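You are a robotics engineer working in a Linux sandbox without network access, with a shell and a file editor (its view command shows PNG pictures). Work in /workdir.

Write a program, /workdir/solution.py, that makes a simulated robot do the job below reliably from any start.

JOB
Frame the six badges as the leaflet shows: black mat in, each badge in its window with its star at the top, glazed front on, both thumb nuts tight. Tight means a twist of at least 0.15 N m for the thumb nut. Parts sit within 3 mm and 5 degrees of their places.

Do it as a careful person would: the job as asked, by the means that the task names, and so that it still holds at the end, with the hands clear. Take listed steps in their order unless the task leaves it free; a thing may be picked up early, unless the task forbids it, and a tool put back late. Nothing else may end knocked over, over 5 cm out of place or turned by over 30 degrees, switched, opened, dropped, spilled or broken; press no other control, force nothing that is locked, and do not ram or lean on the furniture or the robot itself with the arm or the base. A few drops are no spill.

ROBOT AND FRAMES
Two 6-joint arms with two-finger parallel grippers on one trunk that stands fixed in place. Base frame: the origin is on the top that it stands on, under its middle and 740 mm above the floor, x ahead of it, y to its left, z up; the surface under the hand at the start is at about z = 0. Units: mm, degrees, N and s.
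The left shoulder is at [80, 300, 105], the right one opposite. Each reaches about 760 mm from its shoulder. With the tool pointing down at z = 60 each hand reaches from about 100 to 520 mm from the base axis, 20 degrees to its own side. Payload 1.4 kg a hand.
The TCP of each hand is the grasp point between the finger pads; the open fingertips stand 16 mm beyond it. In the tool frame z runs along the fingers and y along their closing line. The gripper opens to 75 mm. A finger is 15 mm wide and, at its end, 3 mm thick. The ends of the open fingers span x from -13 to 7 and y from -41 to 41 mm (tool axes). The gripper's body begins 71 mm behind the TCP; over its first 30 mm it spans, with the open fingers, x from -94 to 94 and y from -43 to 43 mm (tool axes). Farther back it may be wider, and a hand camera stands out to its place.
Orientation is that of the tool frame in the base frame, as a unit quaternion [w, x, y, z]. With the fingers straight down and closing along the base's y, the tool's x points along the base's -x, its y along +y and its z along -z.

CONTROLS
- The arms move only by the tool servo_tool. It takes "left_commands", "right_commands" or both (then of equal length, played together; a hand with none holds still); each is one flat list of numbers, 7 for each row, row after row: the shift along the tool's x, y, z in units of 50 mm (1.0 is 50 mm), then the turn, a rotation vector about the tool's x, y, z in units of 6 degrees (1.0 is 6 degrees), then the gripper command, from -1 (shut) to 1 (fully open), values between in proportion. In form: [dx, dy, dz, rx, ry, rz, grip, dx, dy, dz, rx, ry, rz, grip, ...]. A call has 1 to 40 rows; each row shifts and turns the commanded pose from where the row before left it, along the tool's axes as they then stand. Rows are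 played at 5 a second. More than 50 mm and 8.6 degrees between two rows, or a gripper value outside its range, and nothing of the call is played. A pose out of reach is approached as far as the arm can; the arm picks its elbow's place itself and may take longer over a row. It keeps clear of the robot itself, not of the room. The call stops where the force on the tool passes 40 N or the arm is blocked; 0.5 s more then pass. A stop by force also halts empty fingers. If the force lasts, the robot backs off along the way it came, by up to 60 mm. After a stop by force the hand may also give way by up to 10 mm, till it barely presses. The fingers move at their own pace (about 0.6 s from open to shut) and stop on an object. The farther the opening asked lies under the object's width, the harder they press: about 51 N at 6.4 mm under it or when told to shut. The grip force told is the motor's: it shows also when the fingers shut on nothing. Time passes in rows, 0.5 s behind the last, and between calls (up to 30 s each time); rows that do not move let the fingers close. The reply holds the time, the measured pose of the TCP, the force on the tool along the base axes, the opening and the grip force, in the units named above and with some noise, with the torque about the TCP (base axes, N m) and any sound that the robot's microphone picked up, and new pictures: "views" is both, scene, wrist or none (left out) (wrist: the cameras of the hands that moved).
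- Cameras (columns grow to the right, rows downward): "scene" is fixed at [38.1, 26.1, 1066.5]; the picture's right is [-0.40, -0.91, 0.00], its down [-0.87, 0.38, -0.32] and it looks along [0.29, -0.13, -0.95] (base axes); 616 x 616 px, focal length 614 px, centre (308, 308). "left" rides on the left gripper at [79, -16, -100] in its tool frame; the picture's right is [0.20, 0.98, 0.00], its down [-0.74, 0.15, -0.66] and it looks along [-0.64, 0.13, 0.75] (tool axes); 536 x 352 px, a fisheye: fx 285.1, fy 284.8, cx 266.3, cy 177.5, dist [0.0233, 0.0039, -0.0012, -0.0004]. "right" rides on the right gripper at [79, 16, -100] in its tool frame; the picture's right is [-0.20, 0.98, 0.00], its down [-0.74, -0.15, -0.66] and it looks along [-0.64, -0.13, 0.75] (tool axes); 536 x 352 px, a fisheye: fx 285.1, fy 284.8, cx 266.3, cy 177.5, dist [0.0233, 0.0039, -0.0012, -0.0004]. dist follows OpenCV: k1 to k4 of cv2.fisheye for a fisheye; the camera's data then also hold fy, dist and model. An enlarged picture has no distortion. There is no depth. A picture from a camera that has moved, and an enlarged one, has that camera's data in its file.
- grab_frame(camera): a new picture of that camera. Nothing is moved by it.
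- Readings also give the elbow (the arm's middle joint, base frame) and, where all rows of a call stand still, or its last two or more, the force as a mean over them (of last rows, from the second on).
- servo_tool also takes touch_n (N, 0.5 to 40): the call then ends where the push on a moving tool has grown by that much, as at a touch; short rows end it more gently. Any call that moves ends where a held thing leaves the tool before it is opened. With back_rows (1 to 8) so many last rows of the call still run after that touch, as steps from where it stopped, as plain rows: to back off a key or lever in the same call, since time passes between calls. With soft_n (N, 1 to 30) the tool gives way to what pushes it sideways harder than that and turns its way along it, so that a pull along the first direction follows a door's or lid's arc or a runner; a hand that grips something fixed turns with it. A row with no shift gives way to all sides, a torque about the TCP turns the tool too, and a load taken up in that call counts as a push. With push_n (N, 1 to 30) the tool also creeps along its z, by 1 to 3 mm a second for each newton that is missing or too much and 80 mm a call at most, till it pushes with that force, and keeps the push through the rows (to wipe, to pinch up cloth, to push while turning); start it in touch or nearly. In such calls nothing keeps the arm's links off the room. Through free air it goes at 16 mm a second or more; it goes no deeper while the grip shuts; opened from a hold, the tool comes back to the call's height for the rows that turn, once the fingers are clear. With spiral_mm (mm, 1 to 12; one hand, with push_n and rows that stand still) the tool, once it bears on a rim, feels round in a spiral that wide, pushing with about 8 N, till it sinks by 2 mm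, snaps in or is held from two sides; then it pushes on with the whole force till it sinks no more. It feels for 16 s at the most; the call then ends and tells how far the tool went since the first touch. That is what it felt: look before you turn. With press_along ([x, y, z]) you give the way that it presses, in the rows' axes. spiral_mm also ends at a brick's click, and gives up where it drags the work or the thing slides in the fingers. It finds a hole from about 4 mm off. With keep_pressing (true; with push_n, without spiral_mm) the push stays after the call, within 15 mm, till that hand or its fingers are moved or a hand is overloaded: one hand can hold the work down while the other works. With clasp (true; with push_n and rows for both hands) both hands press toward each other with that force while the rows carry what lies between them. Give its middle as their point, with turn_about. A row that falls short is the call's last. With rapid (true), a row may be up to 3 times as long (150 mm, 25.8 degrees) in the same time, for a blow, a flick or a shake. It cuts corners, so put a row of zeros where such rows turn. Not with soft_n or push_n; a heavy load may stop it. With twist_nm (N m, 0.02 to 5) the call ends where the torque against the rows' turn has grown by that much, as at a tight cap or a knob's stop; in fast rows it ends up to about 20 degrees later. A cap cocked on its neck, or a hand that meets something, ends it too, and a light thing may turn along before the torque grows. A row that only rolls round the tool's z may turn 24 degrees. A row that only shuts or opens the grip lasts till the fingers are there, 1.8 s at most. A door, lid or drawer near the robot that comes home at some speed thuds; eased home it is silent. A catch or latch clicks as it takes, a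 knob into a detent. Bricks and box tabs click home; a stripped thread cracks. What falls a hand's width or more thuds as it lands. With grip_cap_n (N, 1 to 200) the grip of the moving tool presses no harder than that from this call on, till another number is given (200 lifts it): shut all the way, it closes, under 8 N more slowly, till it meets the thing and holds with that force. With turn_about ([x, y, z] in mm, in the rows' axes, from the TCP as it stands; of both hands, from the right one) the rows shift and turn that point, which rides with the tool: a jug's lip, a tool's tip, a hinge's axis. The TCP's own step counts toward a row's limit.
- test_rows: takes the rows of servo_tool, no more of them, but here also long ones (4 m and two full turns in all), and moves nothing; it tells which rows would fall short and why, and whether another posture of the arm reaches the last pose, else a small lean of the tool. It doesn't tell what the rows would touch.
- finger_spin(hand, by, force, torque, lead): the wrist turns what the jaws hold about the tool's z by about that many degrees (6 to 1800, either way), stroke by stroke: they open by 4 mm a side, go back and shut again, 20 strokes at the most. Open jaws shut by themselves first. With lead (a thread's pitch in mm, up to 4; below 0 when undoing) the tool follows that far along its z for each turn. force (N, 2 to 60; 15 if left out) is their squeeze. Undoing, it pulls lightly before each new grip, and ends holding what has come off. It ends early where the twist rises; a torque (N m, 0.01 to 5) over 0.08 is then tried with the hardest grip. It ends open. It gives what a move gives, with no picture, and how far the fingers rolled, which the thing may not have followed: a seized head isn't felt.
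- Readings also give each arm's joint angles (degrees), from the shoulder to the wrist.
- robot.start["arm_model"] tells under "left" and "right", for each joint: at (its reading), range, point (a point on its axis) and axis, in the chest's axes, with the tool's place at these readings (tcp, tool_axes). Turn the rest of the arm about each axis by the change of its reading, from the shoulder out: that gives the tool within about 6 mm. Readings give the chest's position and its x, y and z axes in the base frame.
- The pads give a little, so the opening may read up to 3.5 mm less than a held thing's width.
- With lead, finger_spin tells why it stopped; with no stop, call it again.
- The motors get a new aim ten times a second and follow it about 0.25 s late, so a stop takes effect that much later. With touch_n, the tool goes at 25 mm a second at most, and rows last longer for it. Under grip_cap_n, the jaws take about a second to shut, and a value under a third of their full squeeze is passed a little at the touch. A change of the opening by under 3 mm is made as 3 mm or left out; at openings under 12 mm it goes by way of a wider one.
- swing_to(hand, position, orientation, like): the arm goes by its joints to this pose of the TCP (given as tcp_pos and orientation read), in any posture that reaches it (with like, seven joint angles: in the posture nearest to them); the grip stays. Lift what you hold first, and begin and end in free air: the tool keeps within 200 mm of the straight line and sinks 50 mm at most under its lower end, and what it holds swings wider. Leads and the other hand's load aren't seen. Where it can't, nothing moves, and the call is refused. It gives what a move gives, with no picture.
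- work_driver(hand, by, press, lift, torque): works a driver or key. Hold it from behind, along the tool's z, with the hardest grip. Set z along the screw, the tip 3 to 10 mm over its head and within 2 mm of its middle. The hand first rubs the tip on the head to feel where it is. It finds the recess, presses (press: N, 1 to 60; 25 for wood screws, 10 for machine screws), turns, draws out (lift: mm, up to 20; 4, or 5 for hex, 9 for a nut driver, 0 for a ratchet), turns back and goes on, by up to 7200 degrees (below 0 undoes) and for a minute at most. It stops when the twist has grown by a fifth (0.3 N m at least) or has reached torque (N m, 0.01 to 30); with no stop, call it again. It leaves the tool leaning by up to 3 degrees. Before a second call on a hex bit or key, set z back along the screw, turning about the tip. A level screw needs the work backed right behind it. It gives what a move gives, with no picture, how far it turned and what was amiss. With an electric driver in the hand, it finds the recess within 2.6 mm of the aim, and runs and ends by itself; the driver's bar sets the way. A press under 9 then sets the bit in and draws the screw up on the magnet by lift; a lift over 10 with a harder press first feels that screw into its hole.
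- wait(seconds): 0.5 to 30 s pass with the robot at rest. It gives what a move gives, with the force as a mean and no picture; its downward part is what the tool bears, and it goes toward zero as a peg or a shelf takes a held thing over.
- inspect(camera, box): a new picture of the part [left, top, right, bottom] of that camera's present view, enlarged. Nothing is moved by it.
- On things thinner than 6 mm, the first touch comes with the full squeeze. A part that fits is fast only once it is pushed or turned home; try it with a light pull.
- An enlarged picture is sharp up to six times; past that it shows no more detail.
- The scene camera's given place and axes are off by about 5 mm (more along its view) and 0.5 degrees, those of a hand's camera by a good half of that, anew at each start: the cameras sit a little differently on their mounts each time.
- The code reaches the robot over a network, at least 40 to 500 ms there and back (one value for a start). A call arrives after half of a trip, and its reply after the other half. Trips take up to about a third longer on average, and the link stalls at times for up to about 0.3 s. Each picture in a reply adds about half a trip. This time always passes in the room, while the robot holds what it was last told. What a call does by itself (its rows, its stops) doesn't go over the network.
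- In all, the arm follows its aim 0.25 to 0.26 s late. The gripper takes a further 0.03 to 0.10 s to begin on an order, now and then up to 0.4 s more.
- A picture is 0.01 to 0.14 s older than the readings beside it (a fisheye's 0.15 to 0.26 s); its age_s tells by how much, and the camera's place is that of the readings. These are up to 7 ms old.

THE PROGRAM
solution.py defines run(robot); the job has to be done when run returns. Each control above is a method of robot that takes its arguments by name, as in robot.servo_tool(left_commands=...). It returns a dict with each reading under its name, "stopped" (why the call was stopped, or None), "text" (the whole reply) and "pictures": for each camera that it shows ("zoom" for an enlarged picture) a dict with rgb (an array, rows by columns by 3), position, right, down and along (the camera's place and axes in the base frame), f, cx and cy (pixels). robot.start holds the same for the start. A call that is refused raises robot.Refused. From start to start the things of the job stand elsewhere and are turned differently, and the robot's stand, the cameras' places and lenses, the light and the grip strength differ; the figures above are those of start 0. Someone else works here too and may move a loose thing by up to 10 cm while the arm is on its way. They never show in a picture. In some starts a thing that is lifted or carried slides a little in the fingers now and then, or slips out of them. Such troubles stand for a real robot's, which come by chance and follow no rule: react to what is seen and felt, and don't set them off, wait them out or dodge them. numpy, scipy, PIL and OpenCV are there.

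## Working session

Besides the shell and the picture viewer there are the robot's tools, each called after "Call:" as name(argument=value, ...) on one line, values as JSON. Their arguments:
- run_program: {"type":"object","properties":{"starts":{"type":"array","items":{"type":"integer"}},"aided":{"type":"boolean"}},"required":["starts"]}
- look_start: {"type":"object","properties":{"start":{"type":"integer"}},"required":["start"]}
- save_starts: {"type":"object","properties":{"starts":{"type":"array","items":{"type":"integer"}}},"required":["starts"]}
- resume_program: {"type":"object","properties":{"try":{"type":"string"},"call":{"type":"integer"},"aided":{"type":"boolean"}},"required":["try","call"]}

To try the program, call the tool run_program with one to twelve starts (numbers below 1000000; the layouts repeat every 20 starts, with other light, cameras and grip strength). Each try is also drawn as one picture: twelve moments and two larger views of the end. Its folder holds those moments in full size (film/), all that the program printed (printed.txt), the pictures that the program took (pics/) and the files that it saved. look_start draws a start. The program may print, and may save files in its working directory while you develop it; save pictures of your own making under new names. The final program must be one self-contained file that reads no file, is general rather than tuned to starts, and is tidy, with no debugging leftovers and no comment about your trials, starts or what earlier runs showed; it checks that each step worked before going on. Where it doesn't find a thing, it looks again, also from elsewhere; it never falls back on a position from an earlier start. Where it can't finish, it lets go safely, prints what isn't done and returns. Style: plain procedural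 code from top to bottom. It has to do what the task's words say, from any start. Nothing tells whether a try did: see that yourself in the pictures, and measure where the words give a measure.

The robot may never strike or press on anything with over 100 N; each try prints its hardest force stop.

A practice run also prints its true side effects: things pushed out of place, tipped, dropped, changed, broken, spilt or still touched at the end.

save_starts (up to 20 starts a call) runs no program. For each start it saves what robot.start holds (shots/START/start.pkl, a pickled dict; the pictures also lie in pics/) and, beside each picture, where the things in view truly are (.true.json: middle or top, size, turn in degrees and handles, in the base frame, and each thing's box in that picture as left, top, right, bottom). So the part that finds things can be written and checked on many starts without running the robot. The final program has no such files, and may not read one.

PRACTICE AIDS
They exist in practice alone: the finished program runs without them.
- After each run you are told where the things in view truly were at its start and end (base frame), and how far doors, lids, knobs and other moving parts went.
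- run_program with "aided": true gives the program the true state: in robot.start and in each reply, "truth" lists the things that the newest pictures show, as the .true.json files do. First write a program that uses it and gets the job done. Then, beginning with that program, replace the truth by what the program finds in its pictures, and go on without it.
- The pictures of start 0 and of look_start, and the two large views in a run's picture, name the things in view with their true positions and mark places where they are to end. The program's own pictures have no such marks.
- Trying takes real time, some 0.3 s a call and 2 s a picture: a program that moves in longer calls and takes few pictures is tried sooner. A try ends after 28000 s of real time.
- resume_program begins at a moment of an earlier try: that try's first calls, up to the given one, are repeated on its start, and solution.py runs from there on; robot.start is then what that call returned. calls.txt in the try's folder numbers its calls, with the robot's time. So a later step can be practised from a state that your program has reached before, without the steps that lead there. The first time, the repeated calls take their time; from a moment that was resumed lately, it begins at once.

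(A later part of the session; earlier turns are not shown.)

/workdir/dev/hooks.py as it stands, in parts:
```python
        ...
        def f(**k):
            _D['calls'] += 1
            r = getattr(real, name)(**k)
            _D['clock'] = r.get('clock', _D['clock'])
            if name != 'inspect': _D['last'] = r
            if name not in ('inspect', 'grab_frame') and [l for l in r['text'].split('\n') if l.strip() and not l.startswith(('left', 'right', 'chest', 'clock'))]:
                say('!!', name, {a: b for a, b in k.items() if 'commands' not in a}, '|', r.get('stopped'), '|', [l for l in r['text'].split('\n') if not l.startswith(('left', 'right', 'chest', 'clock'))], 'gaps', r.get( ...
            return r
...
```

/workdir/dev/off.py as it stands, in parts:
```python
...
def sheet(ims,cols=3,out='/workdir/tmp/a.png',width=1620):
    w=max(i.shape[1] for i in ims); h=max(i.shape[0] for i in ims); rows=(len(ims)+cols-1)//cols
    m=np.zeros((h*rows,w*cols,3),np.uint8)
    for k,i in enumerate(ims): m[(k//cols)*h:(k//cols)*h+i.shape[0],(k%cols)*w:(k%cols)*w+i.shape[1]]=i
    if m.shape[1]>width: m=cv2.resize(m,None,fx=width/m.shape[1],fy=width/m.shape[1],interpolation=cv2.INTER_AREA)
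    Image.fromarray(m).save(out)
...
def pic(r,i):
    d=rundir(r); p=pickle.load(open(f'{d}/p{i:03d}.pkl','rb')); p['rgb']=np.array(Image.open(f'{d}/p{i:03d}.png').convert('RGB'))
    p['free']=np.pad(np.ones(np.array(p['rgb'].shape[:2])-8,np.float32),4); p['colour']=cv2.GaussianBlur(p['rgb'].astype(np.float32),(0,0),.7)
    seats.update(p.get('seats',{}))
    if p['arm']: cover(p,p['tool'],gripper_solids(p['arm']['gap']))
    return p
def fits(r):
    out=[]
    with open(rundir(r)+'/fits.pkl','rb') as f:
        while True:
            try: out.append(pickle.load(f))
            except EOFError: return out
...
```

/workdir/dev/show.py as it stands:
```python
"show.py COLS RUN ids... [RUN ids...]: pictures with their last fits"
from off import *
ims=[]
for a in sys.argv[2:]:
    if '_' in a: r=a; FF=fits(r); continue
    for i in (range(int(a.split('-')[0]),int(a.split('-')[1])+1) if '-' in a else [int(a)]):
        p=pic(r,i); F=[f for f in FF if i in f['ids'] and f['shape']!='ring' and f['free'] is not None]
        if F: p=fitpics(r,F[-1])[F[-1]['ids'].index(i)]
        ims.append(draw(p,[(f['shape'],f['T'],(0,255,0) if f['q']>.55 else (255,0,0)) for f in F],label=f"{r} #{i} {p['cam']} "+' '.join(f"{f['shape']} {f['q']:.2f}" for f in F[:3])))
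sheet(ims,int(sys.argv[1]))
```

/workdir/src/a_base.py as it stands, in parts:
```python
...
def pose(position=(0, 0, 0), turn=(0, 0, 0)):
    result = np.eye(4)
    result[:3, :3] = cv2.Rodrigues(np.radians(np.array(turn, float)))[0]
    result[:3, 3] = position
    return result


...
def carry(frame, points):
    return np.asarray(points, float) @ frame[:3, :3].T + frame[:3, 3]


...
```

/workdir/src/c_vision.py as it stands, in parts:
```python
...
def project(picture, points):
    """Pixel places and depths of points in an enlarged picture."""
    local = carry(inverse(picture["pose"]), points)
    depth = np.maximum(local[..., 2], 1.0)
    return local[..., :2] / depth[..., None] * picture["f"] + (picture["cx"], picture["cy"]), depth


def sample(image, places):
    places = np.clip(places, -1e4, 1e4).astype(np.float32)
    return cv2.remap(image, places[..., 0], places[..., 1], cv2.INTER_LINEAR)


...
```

```bash
cd /workdir; ls runs/023_start27 | grep -v '^p[0-9]'; sed -n 100,112p runs/023_start27/calls.txt | cut -c1-300; ls runs/023_start27/pics | head; sed -n '/> put_badge red/,/STEP red/p' runs/023_start27/log.txt | cut -c1-170 | head -60
```

```text
calls.txt
film
film.png
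fits.pkl
log.txt
pics
printed.txt
solution.py
state_blue.pkl
state_g.pkl
state_get_ready.pkl
state_green.pkl
state_left_nut.pkl
state_orange.pkl
state_purple.pkl
state_red.pkl
state_right_nut.pkl
state_yellow.pkl
100 222.6 s inspect
101 224.9 s servo_tool
102 226.7 s servo_tool
103 228.3 s servo_tool
104 233.4 s servo_tool
105 236.0 s servo_tool
106 238.4 s servo_tool
107 241.1 s servo_tool
108 241.2 s inspect
109 244.1 s servo_tool
110 246.6 s servo_tool
111 248.2 s wait
112 253.4 s servo_tool
000_left.json
000_left.png
000_right.json
000_right.png
000_scene.json
000_scene.png
003_zoom.json
003_zoom.png
007_zoom.json
007_zoom.png
[ 94  206s] > put_badge red
[ 94  206s]   choose_grasp red [329.24 110.35  22.67  -0.1   -0.2   -0.8 ] False -> right [  -2.41   -1.39   10.86  155.29   89.66 -150.  ]
[ 94  206s] > pick_up right red [  -2.41   -1.39   10.86  155.29   89.66 -150.  ]
[ 95  212s]   gap right 57 -> 56.5 0.0
[ 97  216s]   spot 33 red True [ 226.13 -213.41   21.66   -0.17    0.21   34.32]
[ 99  222s]   settle right [ 224.96 -215.88   42.42  -77.7  -161.51 -115.7 ] 1.0 2 -> [-0.57  0.45 -0.3  -0.03  0.26 -0.09]
[100  222s]   fit [34] badge [ 225.3  -213.71   21.07   -0.27    0.13   34.37] d [-0.83 -0.3  -0.59 -0.1  -0.08  0.05] q 1.00
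[101  225s]   sink right 42.7->31.9 err [ 0.65  0.65  1.33 -0.03 -0.16 -0.01] F [ 0.8 -1.4  2.8]
[102  227s]   gap right 0 -> 42.5 21.3
[103  228s]   sink right 32.9->45.9 err [ 3.72  1.52  3.4   0.88 -1.35 -0.11] F [ 0.3  0.3 -2.7]
[107  241s]   settle right [ 327.97  109.75   51.45  155.96   87.48 -150.69] 2.0 3 22 -> [ 1.88  2.68 12.33  1.83 -0.9  -0.  ]
[108  241s]   fit [35] badge [327.49 107.39  28.37  -2.06   0.66  -0.28] d [ 0.31  0.09  1.06 -0.12 -0.02  0.52] q 1.00
[108  241s]   fit [35] window [329.88 111.73  17.99  -0.1   -0.19  -0.8 ] d [0.64 1.38 0.32 0.   0.   0.  ] q 1.00
[110  247s] XX settle something is in the way of the right hand
[111  248s] > set_down right [ 225.3  -213.71   21.07   -0.27    0.13   34.37]
[114  258s]   settle right [ 224.46 -215.1    43.8    78.84  160.91 -116.1 ] 2.0 3 22 -> [ 0.37  0.51  0.49  0.32  0.12 -0.26]
[114  258s] > lower right [ 225.3  -213.71   21.07   -0.27    0.13   34.37]
[115  260s]   sink right 43.3->32.8 err [ 0.67  1.64  0.96 -0.   -0.01 -0.  ] F [-0.1 -1.4  1.5]
[116  261s]   sink right 33.8->31.3 err [-0.21 -0.41  1.41 -0.    0.    0.  ] F [-0.9 -0.4  6.1]
[117  263s]   gap right 49 -> 48.6 0.0
[118  265s]   sink right 32.9->54.9 err [ 2.91  1.96  3.    1.08 -1.89 -0.2 ] F [ 1.3  0.6 -2.9]
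[118  265s] > find_box_again False
[121  274s]   fit [36] box [296.76  48.63  27.28   0.06   0.26  -1.07] d [ 2.75  1.45 -0.71  0.06  0.26  0.93] q 0.99
[121  274s]   spot 36 box True [296.76  48.63  27.28   0.06   0.26  -1.07]
[121  274s] > put_badge red
[121  274s]   choose_grasp red [328.88 109.05  22.2    0.06   0.26  -1.07] False -> right [  -2.41   -1.39   10.86  155.29   89.66 -150.  ]
[121  274s] > pick_up right red [  -2.41   -1.39   10.86  155.29   89.66 -150.  ]
[122  279s]   gap right 57 -> 56.5 0.2
[125  288s]   spot 37 red True [ 225.75 -211.36   21.32   -0.18    0.12   34.7 ]
[127  294s]   settle right [ 224.58 -213.83   42.08  -76.65 -162.11 -115.31] 1.0 2 -> [ 0.56 -0.68  0.28  0.08 -0.01  0.28]
[128  294s]   fit [38] badge [ 225.65 -212.52   21.45   -0.33    0.     34.64] d [-0.1  -1.16  0.13 -0.15 -0.11 -0.05] q 1.00
[129  296s]   sink right 41.8->32.3 err [-0.58 -0.64 -0.37  0.04  0.17 -0.14] F [-0.6 -1.1  2. ]
[130  298s]   gap right 0 -> 42.8 22.1
[131  300s]   sink right 30.7->46.3 err [ 3.99  2.6   6.07  1.23 -1.94  0.12] F [ 0.3 -1.  -2.3]
[134  310s] XX settle something is in the way of the right hand
[135  312s] > set_down right [ 225.65 -212.52   21.45   -0.33    0.     34.64]
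[138  322s]   settle right [ 224.74 -214.46   42.68  -77.87 -161.51 -115.74] 2.0 3 22 -> [-0.47 -0.5   0.13  0.45  0.14  0.09]
[138  322s] > lower right [ 225.65 -212.52   21.45   -0.33    0.     34.64]
[139  324s]   sink right 42.5->31.7 err [ 0.23 -0.05  1.12 -0.05  0.1  -0.09] F [-0.2 -1.3  3.3]
[140  325s]   sink right 32.8->30.3 err [ 0.29  0.27  0.61  0.05 -0.1   0.09] F [ 0.2 -0.8  4.9]
[141  326s]   sink right 30.9->28.4 err [-0.    0.    2.4   0.01  0.   -0.1 ] F [ 0.  -1.4  8.1]
[142  328s]   gap right 49 -> 48.6 0.0
[143  330s]   sink right 31.1->53.1 err [ 4.01  2.64  2.7   1.2  -2.1   0.01] F [ 0.9 -0.9 -2.8]
[143  330s] > find_box_again False
[146  338s]   fit [39] box [296.02  48.82  27.02   0.11   0.42  -0.99] d [ 0.26  1.19 -0.25  0.11  0.42  1.01] q 1.00
[146  338s]   spot 39 box True [296.02  48.82  27.02   0.11   0.42  -0.99]
[146  338s] > put_badge red
[146  338s]   choose_grasp red [328.03 109.28  21.9    0.11   0.42  -0.99] False -> right [  -2.41   -1.39   10.86  155.29   89.66 -150.  ]
[146  338s] > pick_up right red [  -2.41   -1.39   10.86  155.29   89.66 -150.  ]
[147  344s]   gap right 57 -> 56.9 0.2
[150  352s]   spot 40 red True [ 227.5  -210.82   21.21   -0.08   -0.02   34.78]
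[152  358s]   settle right [ 226.32 -213.32   41.97   76.37  162.19 -115.21] 1.0 2 -> [-0.07  0.04 -0.43 -0.23  0.14 -0.21]
[153  358s]   fit [41] badge [ 226.84 -211.8    21.71   -0.26    0.05   34.76] d [-0.66 -0.97  0.5  -0.19  0.07 -0.02] q 1.00
[154  360s]   sink right 42.4->32.6 err [-1.36 -0.72  0.66 -0.06  0.1   0.01] F [ 0.  -1.6  1.9]
[155  362s]   gap right 0 -> 42.8 21.8
[156  364s]   sink right 31.8->46.6 err [ 4.18  2.87  5.61  1.18 -1.84  0.03] F [ 0.9 -0.4 -3.3]
[158  372s]   settle right [ 325.31  107.73   48.97 -156.83  -86.53 -151.12] 2.0 3 22 -> [-0.41  0.93  0.96 -0.28 -0.16  0.09]
[159  372s]   fit [42] badge [327.86 107.95  38.06   0.16   0.84  -1.22] d [-0.56 -0.45  0.12 -0.23  0.26 -0.14] q 1.00
[159  372s]   fit [42] window [329.66 111.28  17.38   0.1    0.41  -0.99] d [ 1.63  1.99  0.47 -0.01 -0.01  0.  ] q 1.00
[163  382s]   settle right [ 327.45  110.13   40.31 -156.52  -86.84 -150.99] 0.7 6 22 -> [-0.05 -0.1  -1.79  0.07  0.09  0.01]
```

```bash
cd /workdir/dev; python3 show.py 3 023_25 61-63 75-77
```

```text
(no output)
```

View /workdir/tmp/a.png

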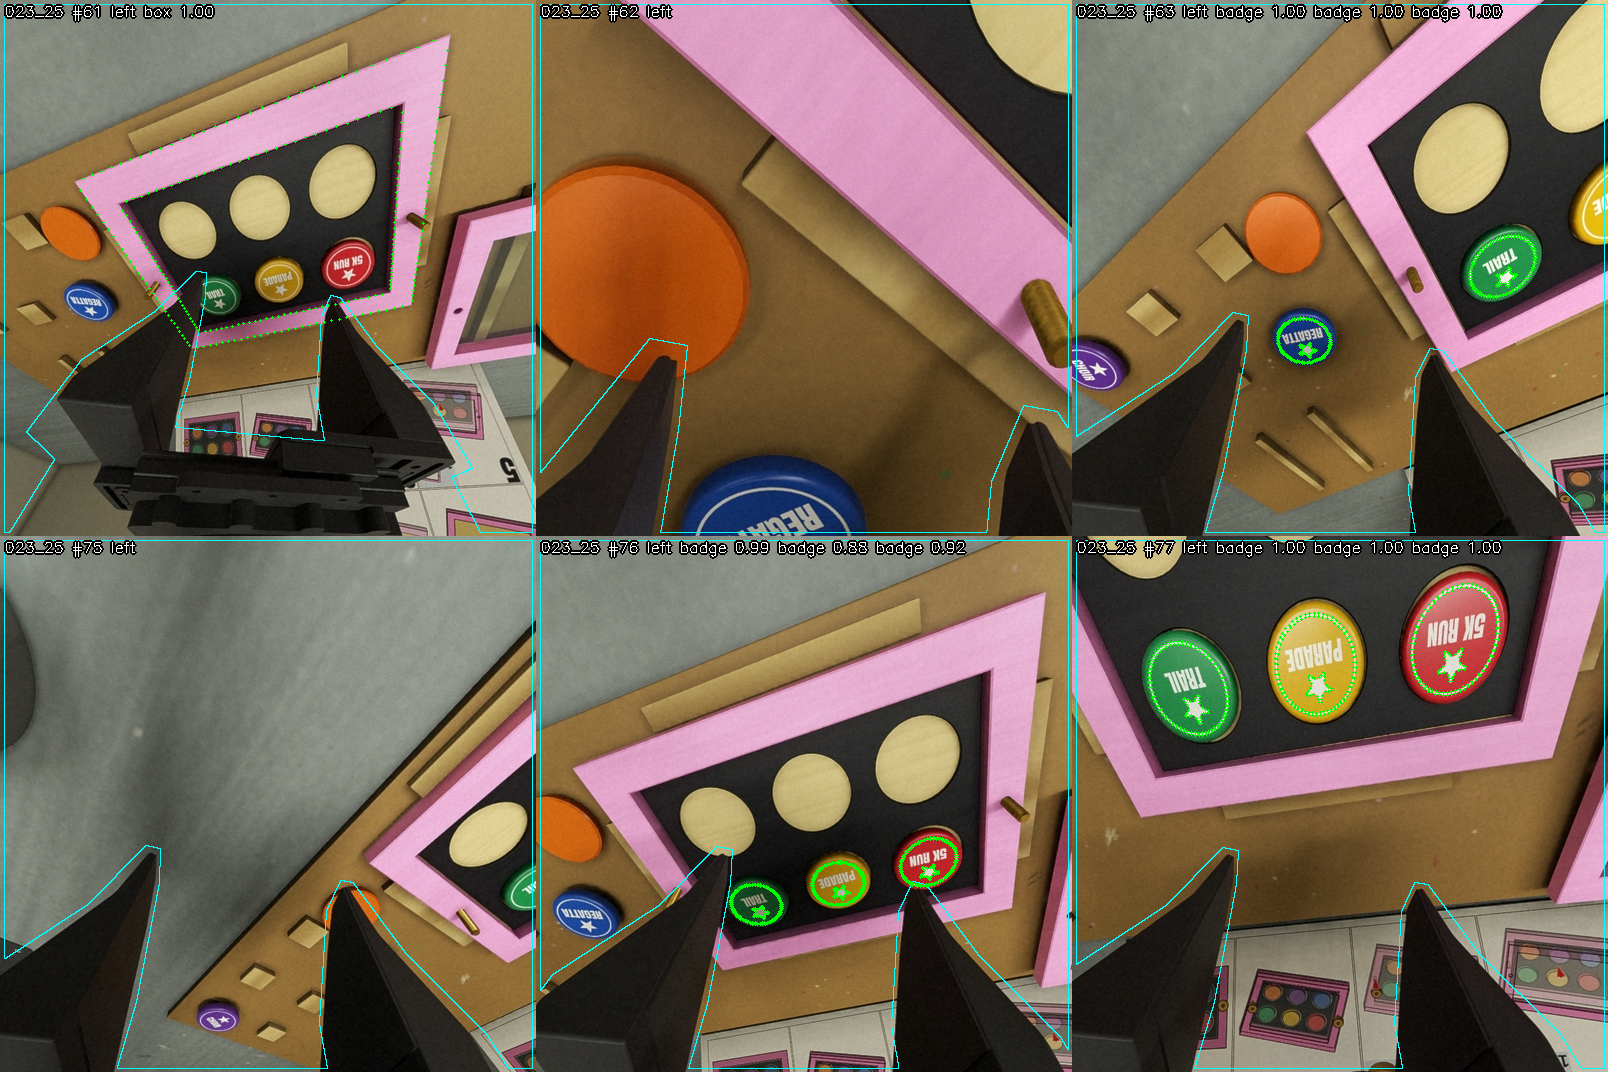

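```bash
cd /workdir; for f in runs/0*/log.txt; do n=$(grep -c '!!.*left the tool' $f); g=$(grep -cE 'gap (left|right) 0 ->' $f); echo "$f grips $g slips $n"; done | grep -v 'grips 0'; grep -h -B6 '!!.*left the tool' runs/0*/log.txt | grep -E 'spot|fit|!!|gap' | cut -c1-150
```

```text
runs/010_start0/log.txt grips 3 slips 0
runs/010_start12/log.txt grips 1 slips 0
runs/011_start0/log.txt grips 1 slips 0
runs/011_start1/log.txt grips 1 slips 1
runs/011_start12/log.txt grips 3 slips 0
runs/011_start3/log.txt grips 1 slips 1
runs/012_start0/log.txt grips 9 slips 1
runs/012_start1/log.txt grips 8 slips 0
runs/012_start12/log.txt grips 10 slips 0
runs/012_start3/log.txt grips 9 slips 0
runs/014_start0/log.txt grips 1 slips 0
runs/015_start0/log.txt grips 1 slips 0
runs/016_start0/log.txt grips 1 slips 0
runs/017_start0/log.txt grips 2 slips 0
runs/020_start0/log.txt grips 10 slips 0
runs/022_start0/log.txt grips 23 slips 0
runs/023_start20/log.txt grips 8 slips 0
runs/023_start21/log.txt grips 33 slips 0
runs/023_start23/log.txt grips 34 slips 0
runs/023_start25/log.txt grips 6 slips 1
runs/023_start27/log.txt grips 36 slips 0
runs/023_start32/log.txt grips 33 slips 0
[ 32   86s]   gap left 40 -> 40.1 0.0
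[ 34   91s]   fit [18] front [382.29 265.06  31.79   0.17  -0.22   0.14] d [ 4.89 -5.55 -4.44  0.17 -0.22  2.14] q 1.00
[ 36   96s]   fit [19] front [381.02 266.8   32.94   0.44  -0.17   0.15] d [-1.27  1.74  1.16  0.26  0.05  0.01] q 0.95
[ 38  101s]   gap left 0 -> 19.4 54.1
[ 39  103s] !! servo_tool {} | stopped in row 4 (left hand): the held thing left the tool; the commanded pose is now the measured one | ["left joints 
[ 59  133s]   fit [31] mat [ 461.15 -110.65   15.94   -0.28    0.66   -0.22] d [-1.99  3.19 -0.68 -0.27  0.67  1.78] q 0.88
[ 61  137s]   fit [32] mat [ 459.28 -109.42   15.73   -0.56    0.54   -0.08] d [-1.88  1.23 -0.21 -0.28 -0.12  0.15] q 0.86
[ 67  151s]   gap right 0 -> 15.2 22.2
[ 68  153s] !! servo_tool {} | stopped in row 4 (right hand): the held thing left the tool; the commanded pose is now the measured one | ["right joint
[ 34  101s]   spot 17 mat True [ 464.94 -247.18   19.78   -0.67    0.7     0.65]
[ 37  109s]   fit [18] mat [ 465.65 -247.68   19.93   -0.65    0.44    0.56] d [ 0.71 -0.5   0.15  0.01 -0.26 -0.09] q 0.94
[ 39  115s]   gap right 0 -> 15.1 22.0
[ 41  120s] !! servo_tool {} | stopped in row 9 (right hand): the held thing left the tool; the commanded pose is now the measured one | ['stopped in 
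[184  436s]   spot 59 orange True [ 348.91 -102.88   20.04   -0.53    0.26  -39.42]
[187  442s]   fit [60] badge [ 348.27 -102.66   20.56   -0.49    0.27  -39.51] d [-0.64  0.22  0.51  0.05  0.01 -0.09] q 0.96
[189  446s]   gap right 0 -> 42.6 22.0
[191  452s] !! servo_tool {} | stopped in row 9 (right hand): the held thing left the tool; the commanded pose is now the measured one | ['stopped in 
```

```bash
cd /workdir; sed -n '/STEP purple/,/> put_nut/p' runs/023_start23/log.txt | cut -c1-170
```

```text
[247  574s] STEP purple True
[247  574s] == checkpoint purple real 753
[247  574s] > put_badge blue
[247  574s]   choose_grasp blue [294.86 224.6   22.16  -0.12  -0.04   0.55] False -> left [  -0.      0.     10.3    46.59 -173.87  105.  ]
[247  574s] > pick_up left blue [  -0.      0.     10.3    46.59 -173.87  105.  ]
[248  576s]   gap left 57 -> 56.7 0.1
[250  579s]   spot 57 blue True [336.43 -29.28  24.55   0.09  -0.1  -24.45]
[252  586s]   settle left [336.41 -29.29  45.55  29.54 177.48  80.55] 1.0 2 -> [-0.49  0.43 -0.47  0.37  0.02 -0.33]
[253  586s]   fit [58] badge [335.93 -29.08  24.57   0.02  -0.12 -24.4 ] d [-0.5   0.2   0.02 -0.07 -0.02  0.05] q 1.00
[254  588s]   sink left 46.0->34.9 err [-0.56  0.43  4.43  0.31 -0.19  0.01] F [ 4.5 -5.   1.7]
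[255  590s]   gap left 0 -> 42.6 22.9
[256  592s]   sink left 38.9->48.9 err [-0.19  0.37 -4.49  0.34  0.13 -0.16] F [-3.5  3.5 -0.4]
[259  601s]   settle left [294.87 224.22  53.5  -49.48 172.68 105.99] 2.0 3 22 -> [ 0.47 -0.44  0.8  -0.1  -0.15 -0.15]
[260  601s]   fit [59] badge [294.39 224.82  39.    -0.25  -0.12   0.91] d [ 0.04 -0.24  0.65 -0.23 -0.23  0.22] q 1.00
[260  601s]   fit [59] window [293.47 224.67  17.18  -0.11  -0.05   0.55] d [-1.38  0.07  0.03  0.01 -0.    0.  ] q 1.00
[265  614s]   settle left [293.5  224.47  43.88 -48.87 173.02 105.77] 0.7 6 22 -> [ 0.29 -0.26  0.03  0.04  0.15 -0.12]
[266  615s]   sink left 43.8->36.4 err [-0.58 -0.22 -0.51  0.14  0.18  0.  ] F [0.4 0.3 1.7]
[267  617s]   gap left 49 -> 48.6 0.0
[268  618s]   sink left 34.9->56.9 err [ 0.6  -1.77  5.83 -0.31 -0.78 -0.01] F [ 1.   0.8 -2.7]
[269  618s]   fit [60] badge [292.49 225.42  22.48   0.35   0.07   0.68] d [-0.98  0.75  0.3   0.46  0.12  0.13] q 1.00
[269  618s]   misplacement blue -> [-0.97  0.75  0.3   0.46  0.11  0.13]
[269  618s] STEP blue True
[269  618s] == checkpoint blue real 808
[269  618s] > survey_badges
[270  620s]   gap left 75 -> 74.7 0.2
[272  622s]   fit [61] box [325.6  164.98  26.52   0.21   0.36   0.71] d [ 0.55  1.   -0.81  0.32  0.4   0.16] q 1.00
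[273  622s]   spot 62 green True [358.43 104.4   21.01   0.16   0.35   0.88]
[273  622s]   misplacement green -> [ 1.11 -0.   -0.08 -0.05 -0.01  0.17]
[274  622s]   spot 63 yellow True [356.75 165.45  21.27   0.16   0.33   0.75]
[274  622s]   misplacement yellow -> [ 0.19  0.06 -0.06 -0.04 -0.02  0.03]
[275  622s]   spot 64 red True [356.19 226.23  21.3    0.16   0.28  -0.8 ]
[275  622s]   misplacement red -> [ 0.38 -0.15 -0.25 -0.05 -0.07 -1.51]
[276  622s]   spot 65 orange True [295.31 103.5   21.23   0.21   0.38   0.47]
[276  622s]   misplacement orange -> [-0.02 -0.11 -0.26 -0.    0.03 -0.25]
[277  622s]   spot 66 purple True [295.03 164.64  21.68   0.21   0.37   0.43]
[277  622s]   misplacement purple -> [ 0.46  0.02 -0.03  0.01  0.01 -0.28]
[278  622s]   spot 67 blue True [292.64 225.67  21.53   0.18   0.35   0.94]
[278  622s]   misplacement blue -> [-1.17  0.07 -0.41 -0.02 -0.01  0.23]
[278  622s] STEP g True
[278  622s] == checkpoint g real 822
[278  622s] > put_front
[278  622s] > search front
[280  632s]   fit [68] front [421.54 423.72  26.24  -0.23   0.63   0.61] d [ 8.94 13.74 -7.76 -0.24  0.63 -1.39] q 0.80
[280  632s]   fit [68] front [421.58 423.77  26.18  -0.23   0.63   0.61] d [ 8.98 13.79 -7.82 -0.24  0.63 -1.39] q 0.80
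[280  632s]   fit [68] front [469.01 209.47  32.34  -0.18   0.57   0.52] d [ 5.41  6.49 -1.66 -0.17  0.58  2.53] q 0.72
[280  632s]   fit [68] front [466.33 205.98  37.34  -0.56   0.3    0.27] d [ 2.72  3.    3.34 -0.55  0.32  2.27] q 0.71
[280  632s]   spot 68 front True [421.54 423.72  26.24  -0.23   0.63   0.61]
[280  632s]   choose_grasp front [325.69 164.93  41.52   0.21   0.36   0.71] False -> left [ -75.    0.    7.    0. -180.   90.]
[280  632s] > pick_up left front [ -75.    0.    7.    0. -180.   90.]
[281  636s]   gap left 40 -> 39.6 0.0
[283  640s]   fit [69] front [416.69 425.38  34.44   0.28   0.01   0.7 ] d [ 0.14  0.66  8.2   0.28  0.01 -1.3 ] q 0.99
[283  640s]   spot 69 front True [416.69 425.38  34.44   0.28   0.01   0.7 ]
[284  644s]   settle left [ 341.69  424.42   55.45    2.21 -179.98   90.7 ] 1.0 2 -> [ 0.71  0.45 -0.31 -0.17 -0.14 -0.1 ]
[285  644s]   fit [70] front [416.29 424.23  34.44   0.72   0.31   0.62] d [-0.4  -1.14  0.    0.44  0.3  -0.09] q 1.00
[286  647s]   sink left 55.8->41.8 err [ 0.15  0.21 -0.31  0.    0.    0.  ] F [0.1 0.  1.9]
[287  649s]   gap left 0 -> 19.5 48.1
[288  651s]   sink left 39.0->55.8 err [-3.6  -0.9   0.38 -0.25  1.05  0.01] F [-0.1  0.9 -4.4]
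[291  660s]   settle left [ 250.71  164.78   80.16    2.83 -179.7    90.9 ] 2.0 3 115 -> [-0.46 -0.16 -0.49  0.1   0.16 -0.05]
[292  660s]   fit [71] front [325.61 167.5   77.35   0.02   0.79   0.73] d [-0.56  2.36  1.13 -0.08  0.6  -0.03] q 0.96
[292  660s]   fit [71] display [327.63 163.22  27.     0.56   0.28   0.4 ] d [ 2.02 -1.76  0.48  0.35 -0.08 -0.32] q 0.98
[292  660s]   misplacement front -> [-2.22  4.79 35.3  -0.53  0.52  0.33]
[293  663s]   settle left [253.22 160.93  71.11  -1.92 179.59  90.61] 0.6 6 115 -> [-0.13 -0.11  0.54  0.05 -0.04  0.14]
[294  663s]   fit [72] front [327.76 163.61  68.12   0.5    0.43   0.28] d [-0.08  0.61  0.22 -0.01  0.11  0.01] q 0.88
[294  663s]   fit [72] display [327.46 163.08  27.56   0.45   0.26   0.37] d [-0.17 -0.14  0.56 -0.12 -0.02 -0.03] q 0.99
[294  663s]   misplacement front -> [ 0.13  0.85 25.56  0.05  0.17 -0.1 ]
[295  666s]   sink left 70.6->61.0 err [-0.36  0.43  6.57  0.32 -0.32  0.09] F [-0.2  0.8  6. ]
[296  666s]   fit [73] front [327.64 163.09  65.31   0.42  -0.4    0.39] d [ 0.23 -1.07 -0.24 -0.4  -0.51  0.03] q 0.88
[296  666s]   fit [73] display [327.37 162.97  27.29   0.46   0.28   0.35] d [-0.09 -0.11 -0.27  0.01  0.02 -0.02] q 0.98
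[296  666s]   misplacement front -> [ 0.09  0.42 23.03 -0.05 -0.67  0.04]
[297  668s]   sink left 67.6->73.0 err [-0.9   0.59 -1.59 -0.25 -0.57  0.08] F [ 1.5  0.2 -3.9]
[303  682s]   settle left [252.83 161.27  71.93  -1.63 179.98  90.52] 0.6 6 115 -> [ 0.47  0.18  0.39  0.28 -0.05  0.37]
[304  682s]   fit [74] front [326.81 163.14  68.81  -0.01   0.46   0.03] d [-0.16  0.96  0.49 -0.2   0.13  0.05] q 0.95
[304  682s]   fit [74] display [327.44 163.06  27.57   0.44   0.23   0.36] d [ 0.07  0.09  0.29 -0.02 -0.04  0.  ] q 0.99
[304  682s]   misplacement front -> [-0.79  0.4  26.23 -0.45  0.23 -0.32]
[305  685s]   sink left 71.5->61.3 err [-0.11  1.48  0.44  0.48  0.    0.41] F [0.3 0.2 0.5]
[306  685s]   fit [75] front [327.12 162.33  57.97   0.42  -0.18   0.4 ] d [ 0.44 -2.84 -1.07 -0.04 -0.64 -0.04] q 0.97
[306  685s]   fit [75] display [327.14 163.34  27.37   0.39   0.31   0.48] d [-0.3   0.28 -0.2  -0.05  0.08  0.12] q 0.99
[306  685s]   misplacement front -> [-0.19 -0.8  15.61  0.03 -0.49 -0.07]
[306  685s] > lower left [327.22 163.24  42.37   0.39   0.31   0.48]
[307  688s]   sink left 61.7->47.8 err [ 0.01  0.34  0.44 -0.08 -0.08 -0.  ] F [-0.1  0.3 -0.2]
[308  689s]   sink left 48.2->45.7 err [-0.11  0.03  0.81  0.    0.    0.  ] F [0.1 0.6 2.9]
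[309  691s]   sink left 46.5->44.0 err [ 0.1   0.    2.31 -0.   -0.16  0.08] F [0.8 0.3 6. ]
[310  692s]   gap left 25 -> 24.6 0.2
[311  694s]   sink left 45.3->67.3 err [ 2.3  -1.42  4.18 -0.4  -1.05  0.07] F [ 1.2  0.  -2.7]
[312  695s]   gap left 75 -> 75.0 0.0
[314  697s]   fit [76] front [327.07 163.71  41.52   0.23   0.37   0.71] d [-0.15  0.47 -0.85 -0.16  0.06  0.24] q 0.99
[314  697s]   fit [76] display [326.15 164.44  26.18   0.15   0.74   0.56] d [-0.99  1.1  -1.19 -0.25  0.43  0.09] q 1.00
[314  697s]   misplacement front -> [ 0.72 -0.7   0.35  0.08 -0.37  0.15]
[314  697s] STEP g True
[314  697s] == checkpoint g real 946
[314  697s] > put_nut left nut
```

```bash
cd /workdir; sed -n '/> put_nut left/,$p' runs/023_start23/log.txt | grep -E 'fit.*front|STEP|stroke|sink|watch_nut|relay|pick_up' | cut -c1-150 | head -90
```

```text
[317  706s]   fit [77] front [325.96 162.19  42.3   -0.14  -0.16   0.97] d [-0.38 -2.2   1.13 -0.28 -0.9   0.41] q 1.00
[320  712s] > pick_up left nut [  -0.     -0.      7.    173.87   46.59 -165.  ]
[332  734s]   sink left 46.3->31.2 err [ 0.35 -0.31 -0.51 -0.02  0.11  0.13] F [0.3 0.9 1.8]
[334  738s]   sink left 28.6->45.2 err [ 1.43  0.98  5.6   0.36 -0.99 -0.01] F [ 0.8 -0.7 -3. ]
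[338  748s]   fit [84] front [325.1  161.9   41.22   0.18  -0.03   0.64] d [-0.86 -0.29 -1.08  0.32  0.13 -0.33] q 0.97
[339  748s]   watch_nut [-0.24  0.16 22.17] F [0.  1.6 1.2]
[341  752s]   fit [86] front [324.62 161.72  41.14   0.19  -0.04   0.59] d [-0.48 -0.18 -0.08  0.01 -0.01 -0.06] q 0.96
[342  752s]   watch_nut [ 0.56  0.48 12.06] F [0.  1.6 1.2]
[343  755s]   sink left 72.5->63.5 err [ 0.24 -0.08  3.28  0.16  0.02  0.  ] F [0.5 1.9 7.4]
[344  755s]   fit [88] front [325.2  162.94  40.99   0.18  -0.04   0.31] d [ 0.58  1.22 -0.15 -0.01  0.   -0.27] q 0.97
[345  755s]   watch_nut [-0.45 -0.5   5.94] F [0.5 1.9 7.4]
[347  765s]   stroke left None
[349  773s]   fit [90] front [323.9  162.14  41.45   0.19   0.1    0.52] d [-1.29 -0.8   0.46  0.02  0.13  0.21] q 0.97
[355  790s]   stroke left None
[357  797s]   fit [92] front [323.18 162.05  41.46   0.12   0.11   0.81] d [-0.72 -0.09  0.01 -0.07  0.01  0.29] q 0.97
[363  814s]   stroke left None
[365  822s]   fit [94] front [322.92 161.94  41.38   0.19   0.01   0.81] d [-0.26 -0.11 -0.07  0.07 -0.1  -0.  ] q 0.97
[371  838s]   stroke left None
[373  846s]   fit [96] front [323.16 162.54  41.23   0.23   0.16   0.85] d [ 0.24  0.6  -0.16  0.04  0.15  0.04] q 0.97
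[379  863s]   stroke left None
[381  871s]   fit [98] front [322.41 161.93  41.31   0.19   0.08   0.76] d [-0.75 -0.61  0.08 -0.04 -0.07 -0.09] q 0.97
[387  888s]   stroke left None
[389  895s]   fit [100] front [322.55 161.86  41.33   0.2    0.03   0.75] d [ 0.14 -0.07  0.02  0.01 -0.06 -0.01] q 0.97
[395  912s]   stroke left None
[397  920s]   fit [102] front [322.1  161.59  41.56   0.11   0.16   0.65] d [-0.45 -0.27  0.23 -0.08  0.14 -0.09] q 0.98
[403  937s]   stroke left None
[405  945s]   fit [104] front [321.8  161.96  41.34   0.19   0.11   0.76] d [-0.3   0.36 -0.22  0.07 -0.05  0.11] q 0.96
[411  962s]   stroke left None
[413  970s]   fit [106] front [321.78 161.51  41.31   0.15   0.21   0.71] d [-0.02 -0.44 -0.03 -0.04  0.1  -0.06] q 0.95
[419  987s]   stroke left 166.4953253778656
[421  994s]   fit [108] front [322.   161.78  41.3    0.17   0.06   0.75] d [ 0.23  0.26 -0.01  0.02 -0.15  0.04] q 0.96
[427 1006s]   stroke left 17.686119724902767
[427 1006s] STEP left_nut True
[429 1010s]   fit [110] front [326.36 161.72  41.49  -0.33   0.13  -0.  ] d [ 4.36 -0.06  0.2  -0.5   0.07 -0.75] q 0.85
[432 1015s] > pick_up left nut [  -0.     -0.      7.    155.88   90.   -150.  ]
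[439 1029s]   sink left 45.2->31.4 err [-0.27 -0.7   0.66  0.25 -0.06  0.11] F [-0.4  0.6  1.7]
[441 1032s]   sink left 29.7->45.4 err [ 1.84  0.86  3.47  0.42 -0.25  0.  ] F [-0.5  0.4 -2.6]
[444 1040s]   fit [115] front [327.32 162.02  41.83  -0.07  -0.1   -0.16] d [ 0.96  0.3   0.34  0.27 -0.23 -0.16] q 0.91
[445 1040s]   watch_nut [-0.34  0.09 23.42] F [0.3 1.2 2.9]
[447 1043s]   fit [117] front [327.09 161.93  41.72  -0.12  -0.11  -0.03] d [-0.23 -0.09 -0.12 -0.06 -0.    0.13] q 0.86
[448 1043s]   watch_nut [ 0.36  0.27 11.28] F [ 0.2 -0.5  2.2]
[449 1046s]   sink left 72.9->64.7 err [-0.54 -0.15  3.12  0.2  -0.28  0.1 ] F [1.  1.  6.4]
[450 1046s]   fit [119] front [326.92 162.33  41.72  -0.16  -0.14  -0.01] d [-0.17  0.39  0.   -0.04 -0.03  0.02] q 0.87
[451 1046s]   watch_nut [-0.06 -0.12  5.7 ] F [1.  1.  6.4]
[453 1056s]   stroke left None
[455 1064s]   fit [121] front [326.89 161.26  41.98  -0.45  -0.04  -0.01] d [-0.03 -1.07  0.26 -0.28  0.1   0.  ] q 0.84
[455 1064s]   fit [121] front [326.9  161.25  41.99  -0.45  -0.04  -0.  ] d [-0.03 -1.07  0.27 -0.28  0.1   0.  ] q 0.84
[461 1081s]   stroke left None
[463 1089s]   fit [123] front [326.69 161.07  41.76  -0.46  -0.06   0.1 ] d [-0.2  -0.19 -0.22 -0.01 -0.02  0.1 ] q 0.84
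[463 1089s]   fit [123] front [326.69 161.07  41.76  -0.46  -0.06   0.1 ] d [-0.2  -0.19 -0.22 -0.01 -0.02  0.1 ] q 0.84
[469 1105s]   stroke left None
[471 1113s]   fit [125] front [327.15 161.8   42.23  -0.28  -0.28   0.17] d [ 0.46  0.73  0.47  0.18 -0.22  0.07] q 0.87
[477 1130s]   stroke left None
[479 1138s]   fit [127] front [327.25 161.63  42.14  -0.22  -0.19   0.08] d [ 0.1  -0.17 -0.09  0.05  0.09 -0.09] q 0.82
[479 1138s]   fit [127] front [327.25 161.63  42.14  -0.22  -0.18   0.08] d [ 0.1  -0.17 -0.09  0.06  0.1  -0.09] q 0.84
[484 1152s]   stroke left None
[486 1161s]   fit [129] front [326.9  161.9   42.14  -0.29  -0.22   0.16] d [-0.34  0.27  0.   -0.07 -0.03  0.08] q 0.92
[491 1175s]   stroke left None
[493 1183s]   fit [131] front [327.07 161.91  42.3   -0.25  -0.22   0.14] d [ 0.17  0.01  0.16  0.05 -0.01 -0.02] q 0.90
[498 1197s]   stroke left None
[500 1205s]   fit [133] front [326.89 161.61  42.16  -0.24  -0.24   0.24] d [-0.18 -0.3  -0.15  0.   -0.02  0.1 ] q 0.91
[505 1219s]   stroke left None
[507 1227s]   fit [135] front [327.09 161.95  42.23  -0.26  -0.21   0.17] d [ 0.2   0.34  0.07 -0.01  0.03 -0.07] q 0.90
[513 1244s]   stroke left None
[515 1252s]   fit [137] front [326.97 161.79  42.02  -0.29  -0.14   0.12] d [-0.12 -0.16 -0.2  -0.03  0.07 -0.05] q 0.85
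[520 1265s]   stroke left 169.7866492178128
[522 1271s]   fit [139] front [327.05 161.75  42.02  -0.27  -0.27   0.19] d [ 0.07 -0.04 -0.01  0.01 -0.12  0.07] q 0.86
[527 1280s]   stroke left 4.384649413189493
[527 1280s] STEP right_nut True
```

```bash
cd /workdir/dev; ls ../runs/023_start23/p*.png | tail -1; python3 show.py 4 023_23 76 80 84 90 96 104 110 118 122 126 130 134
```

```text
../runs/023_start23/p140.png
```

View /workdir/tmp/a.png

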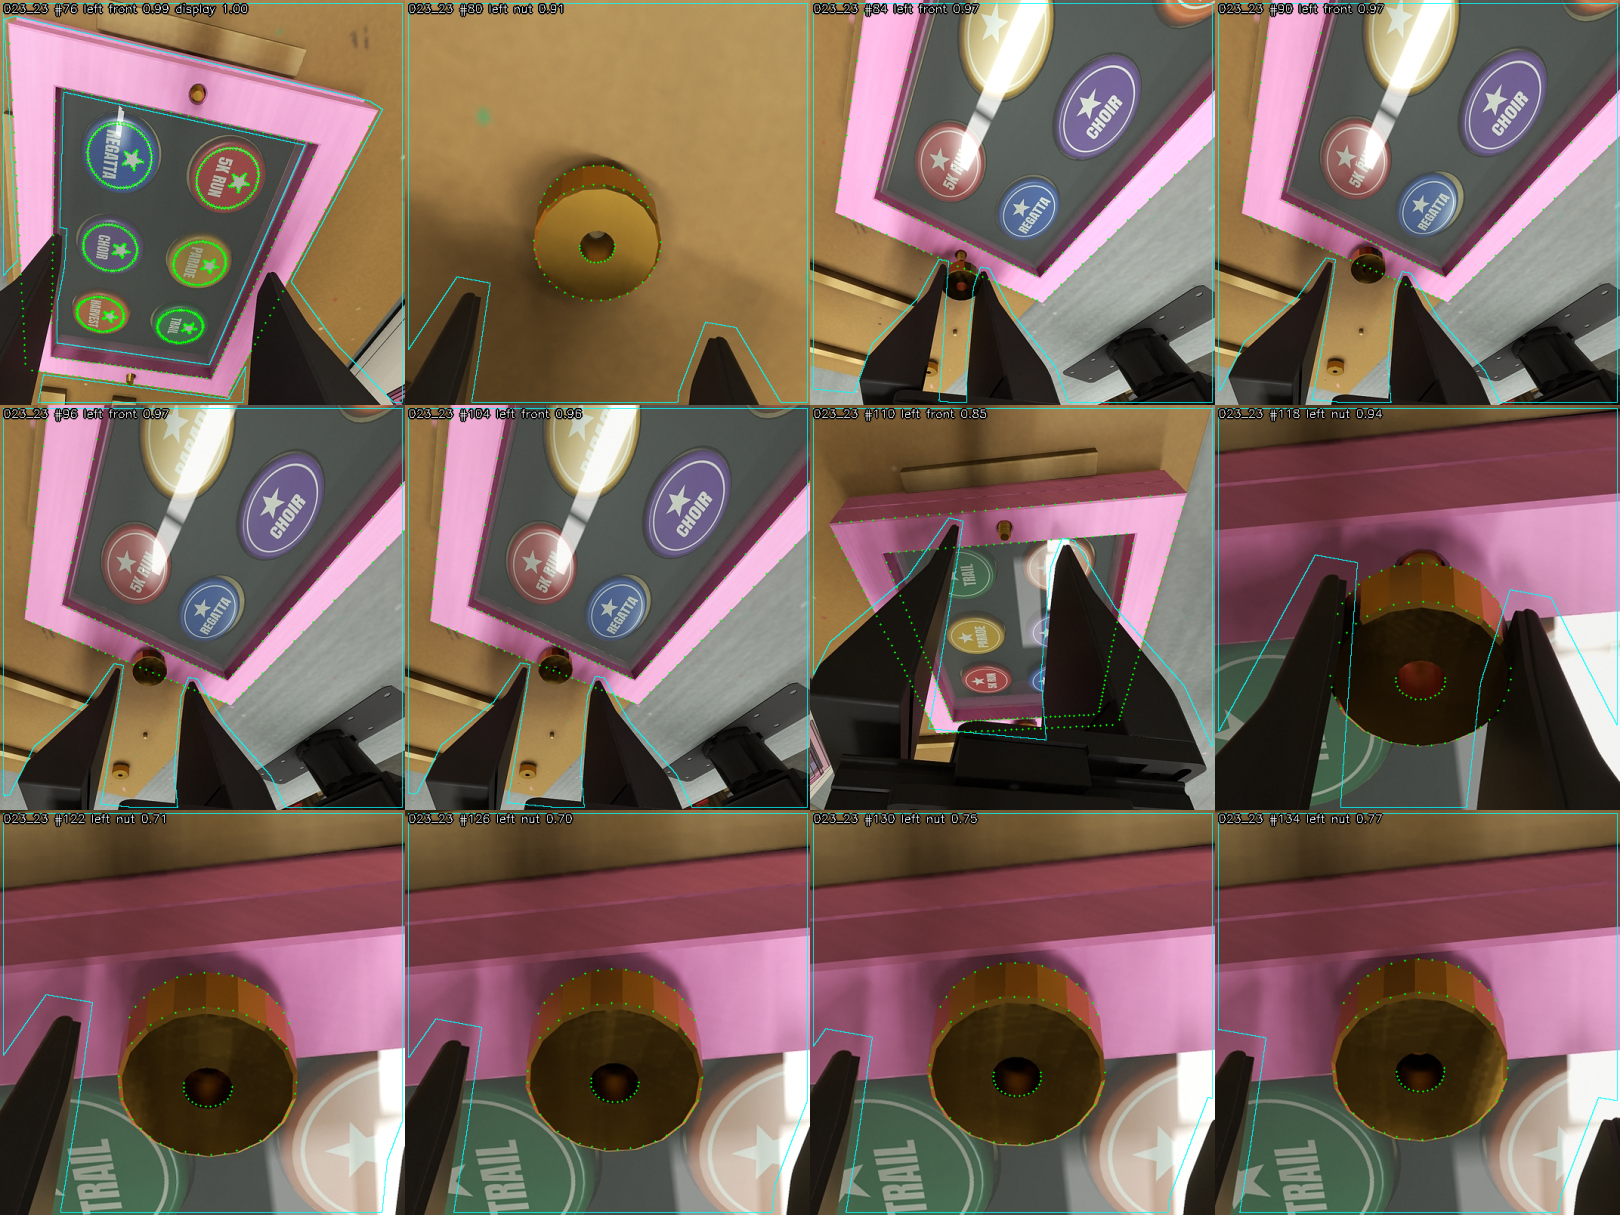

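```bash
cd /workdir/dev; cat > t10.py <<'E'
from off import *
r='023_23'; ims=[]
for i in (61,67,71,73,75,76,77,84,86,88,90,108):
    p=pic(r,i); B=p['things']['box']
    F=[f for f in fits(r) if i in f['ids'] and f['shape'] in('front','display','box')]
    if i>=77: B=F[-1]['T']@pose((0,0,-15))
    elif F: B=F[-1]['T']
    g=np.stack(np.meshgrid(np.arange(5,-75,-.2),np.arange(100,20,-.2),[-5],indexing='ij'),-1)[:,:,0]
    im=sample(p['rgb'],project(p,carry(B,g))[0]); cv2.circle(im,(195,180),92,(0,255,0),1); cv2.putText(im,str(i),(4,20),0,.7,(0,255,0),2); ims.append(im)
sheet(ims,4)
E
python3 t10.py
```

```text
(no output)
```

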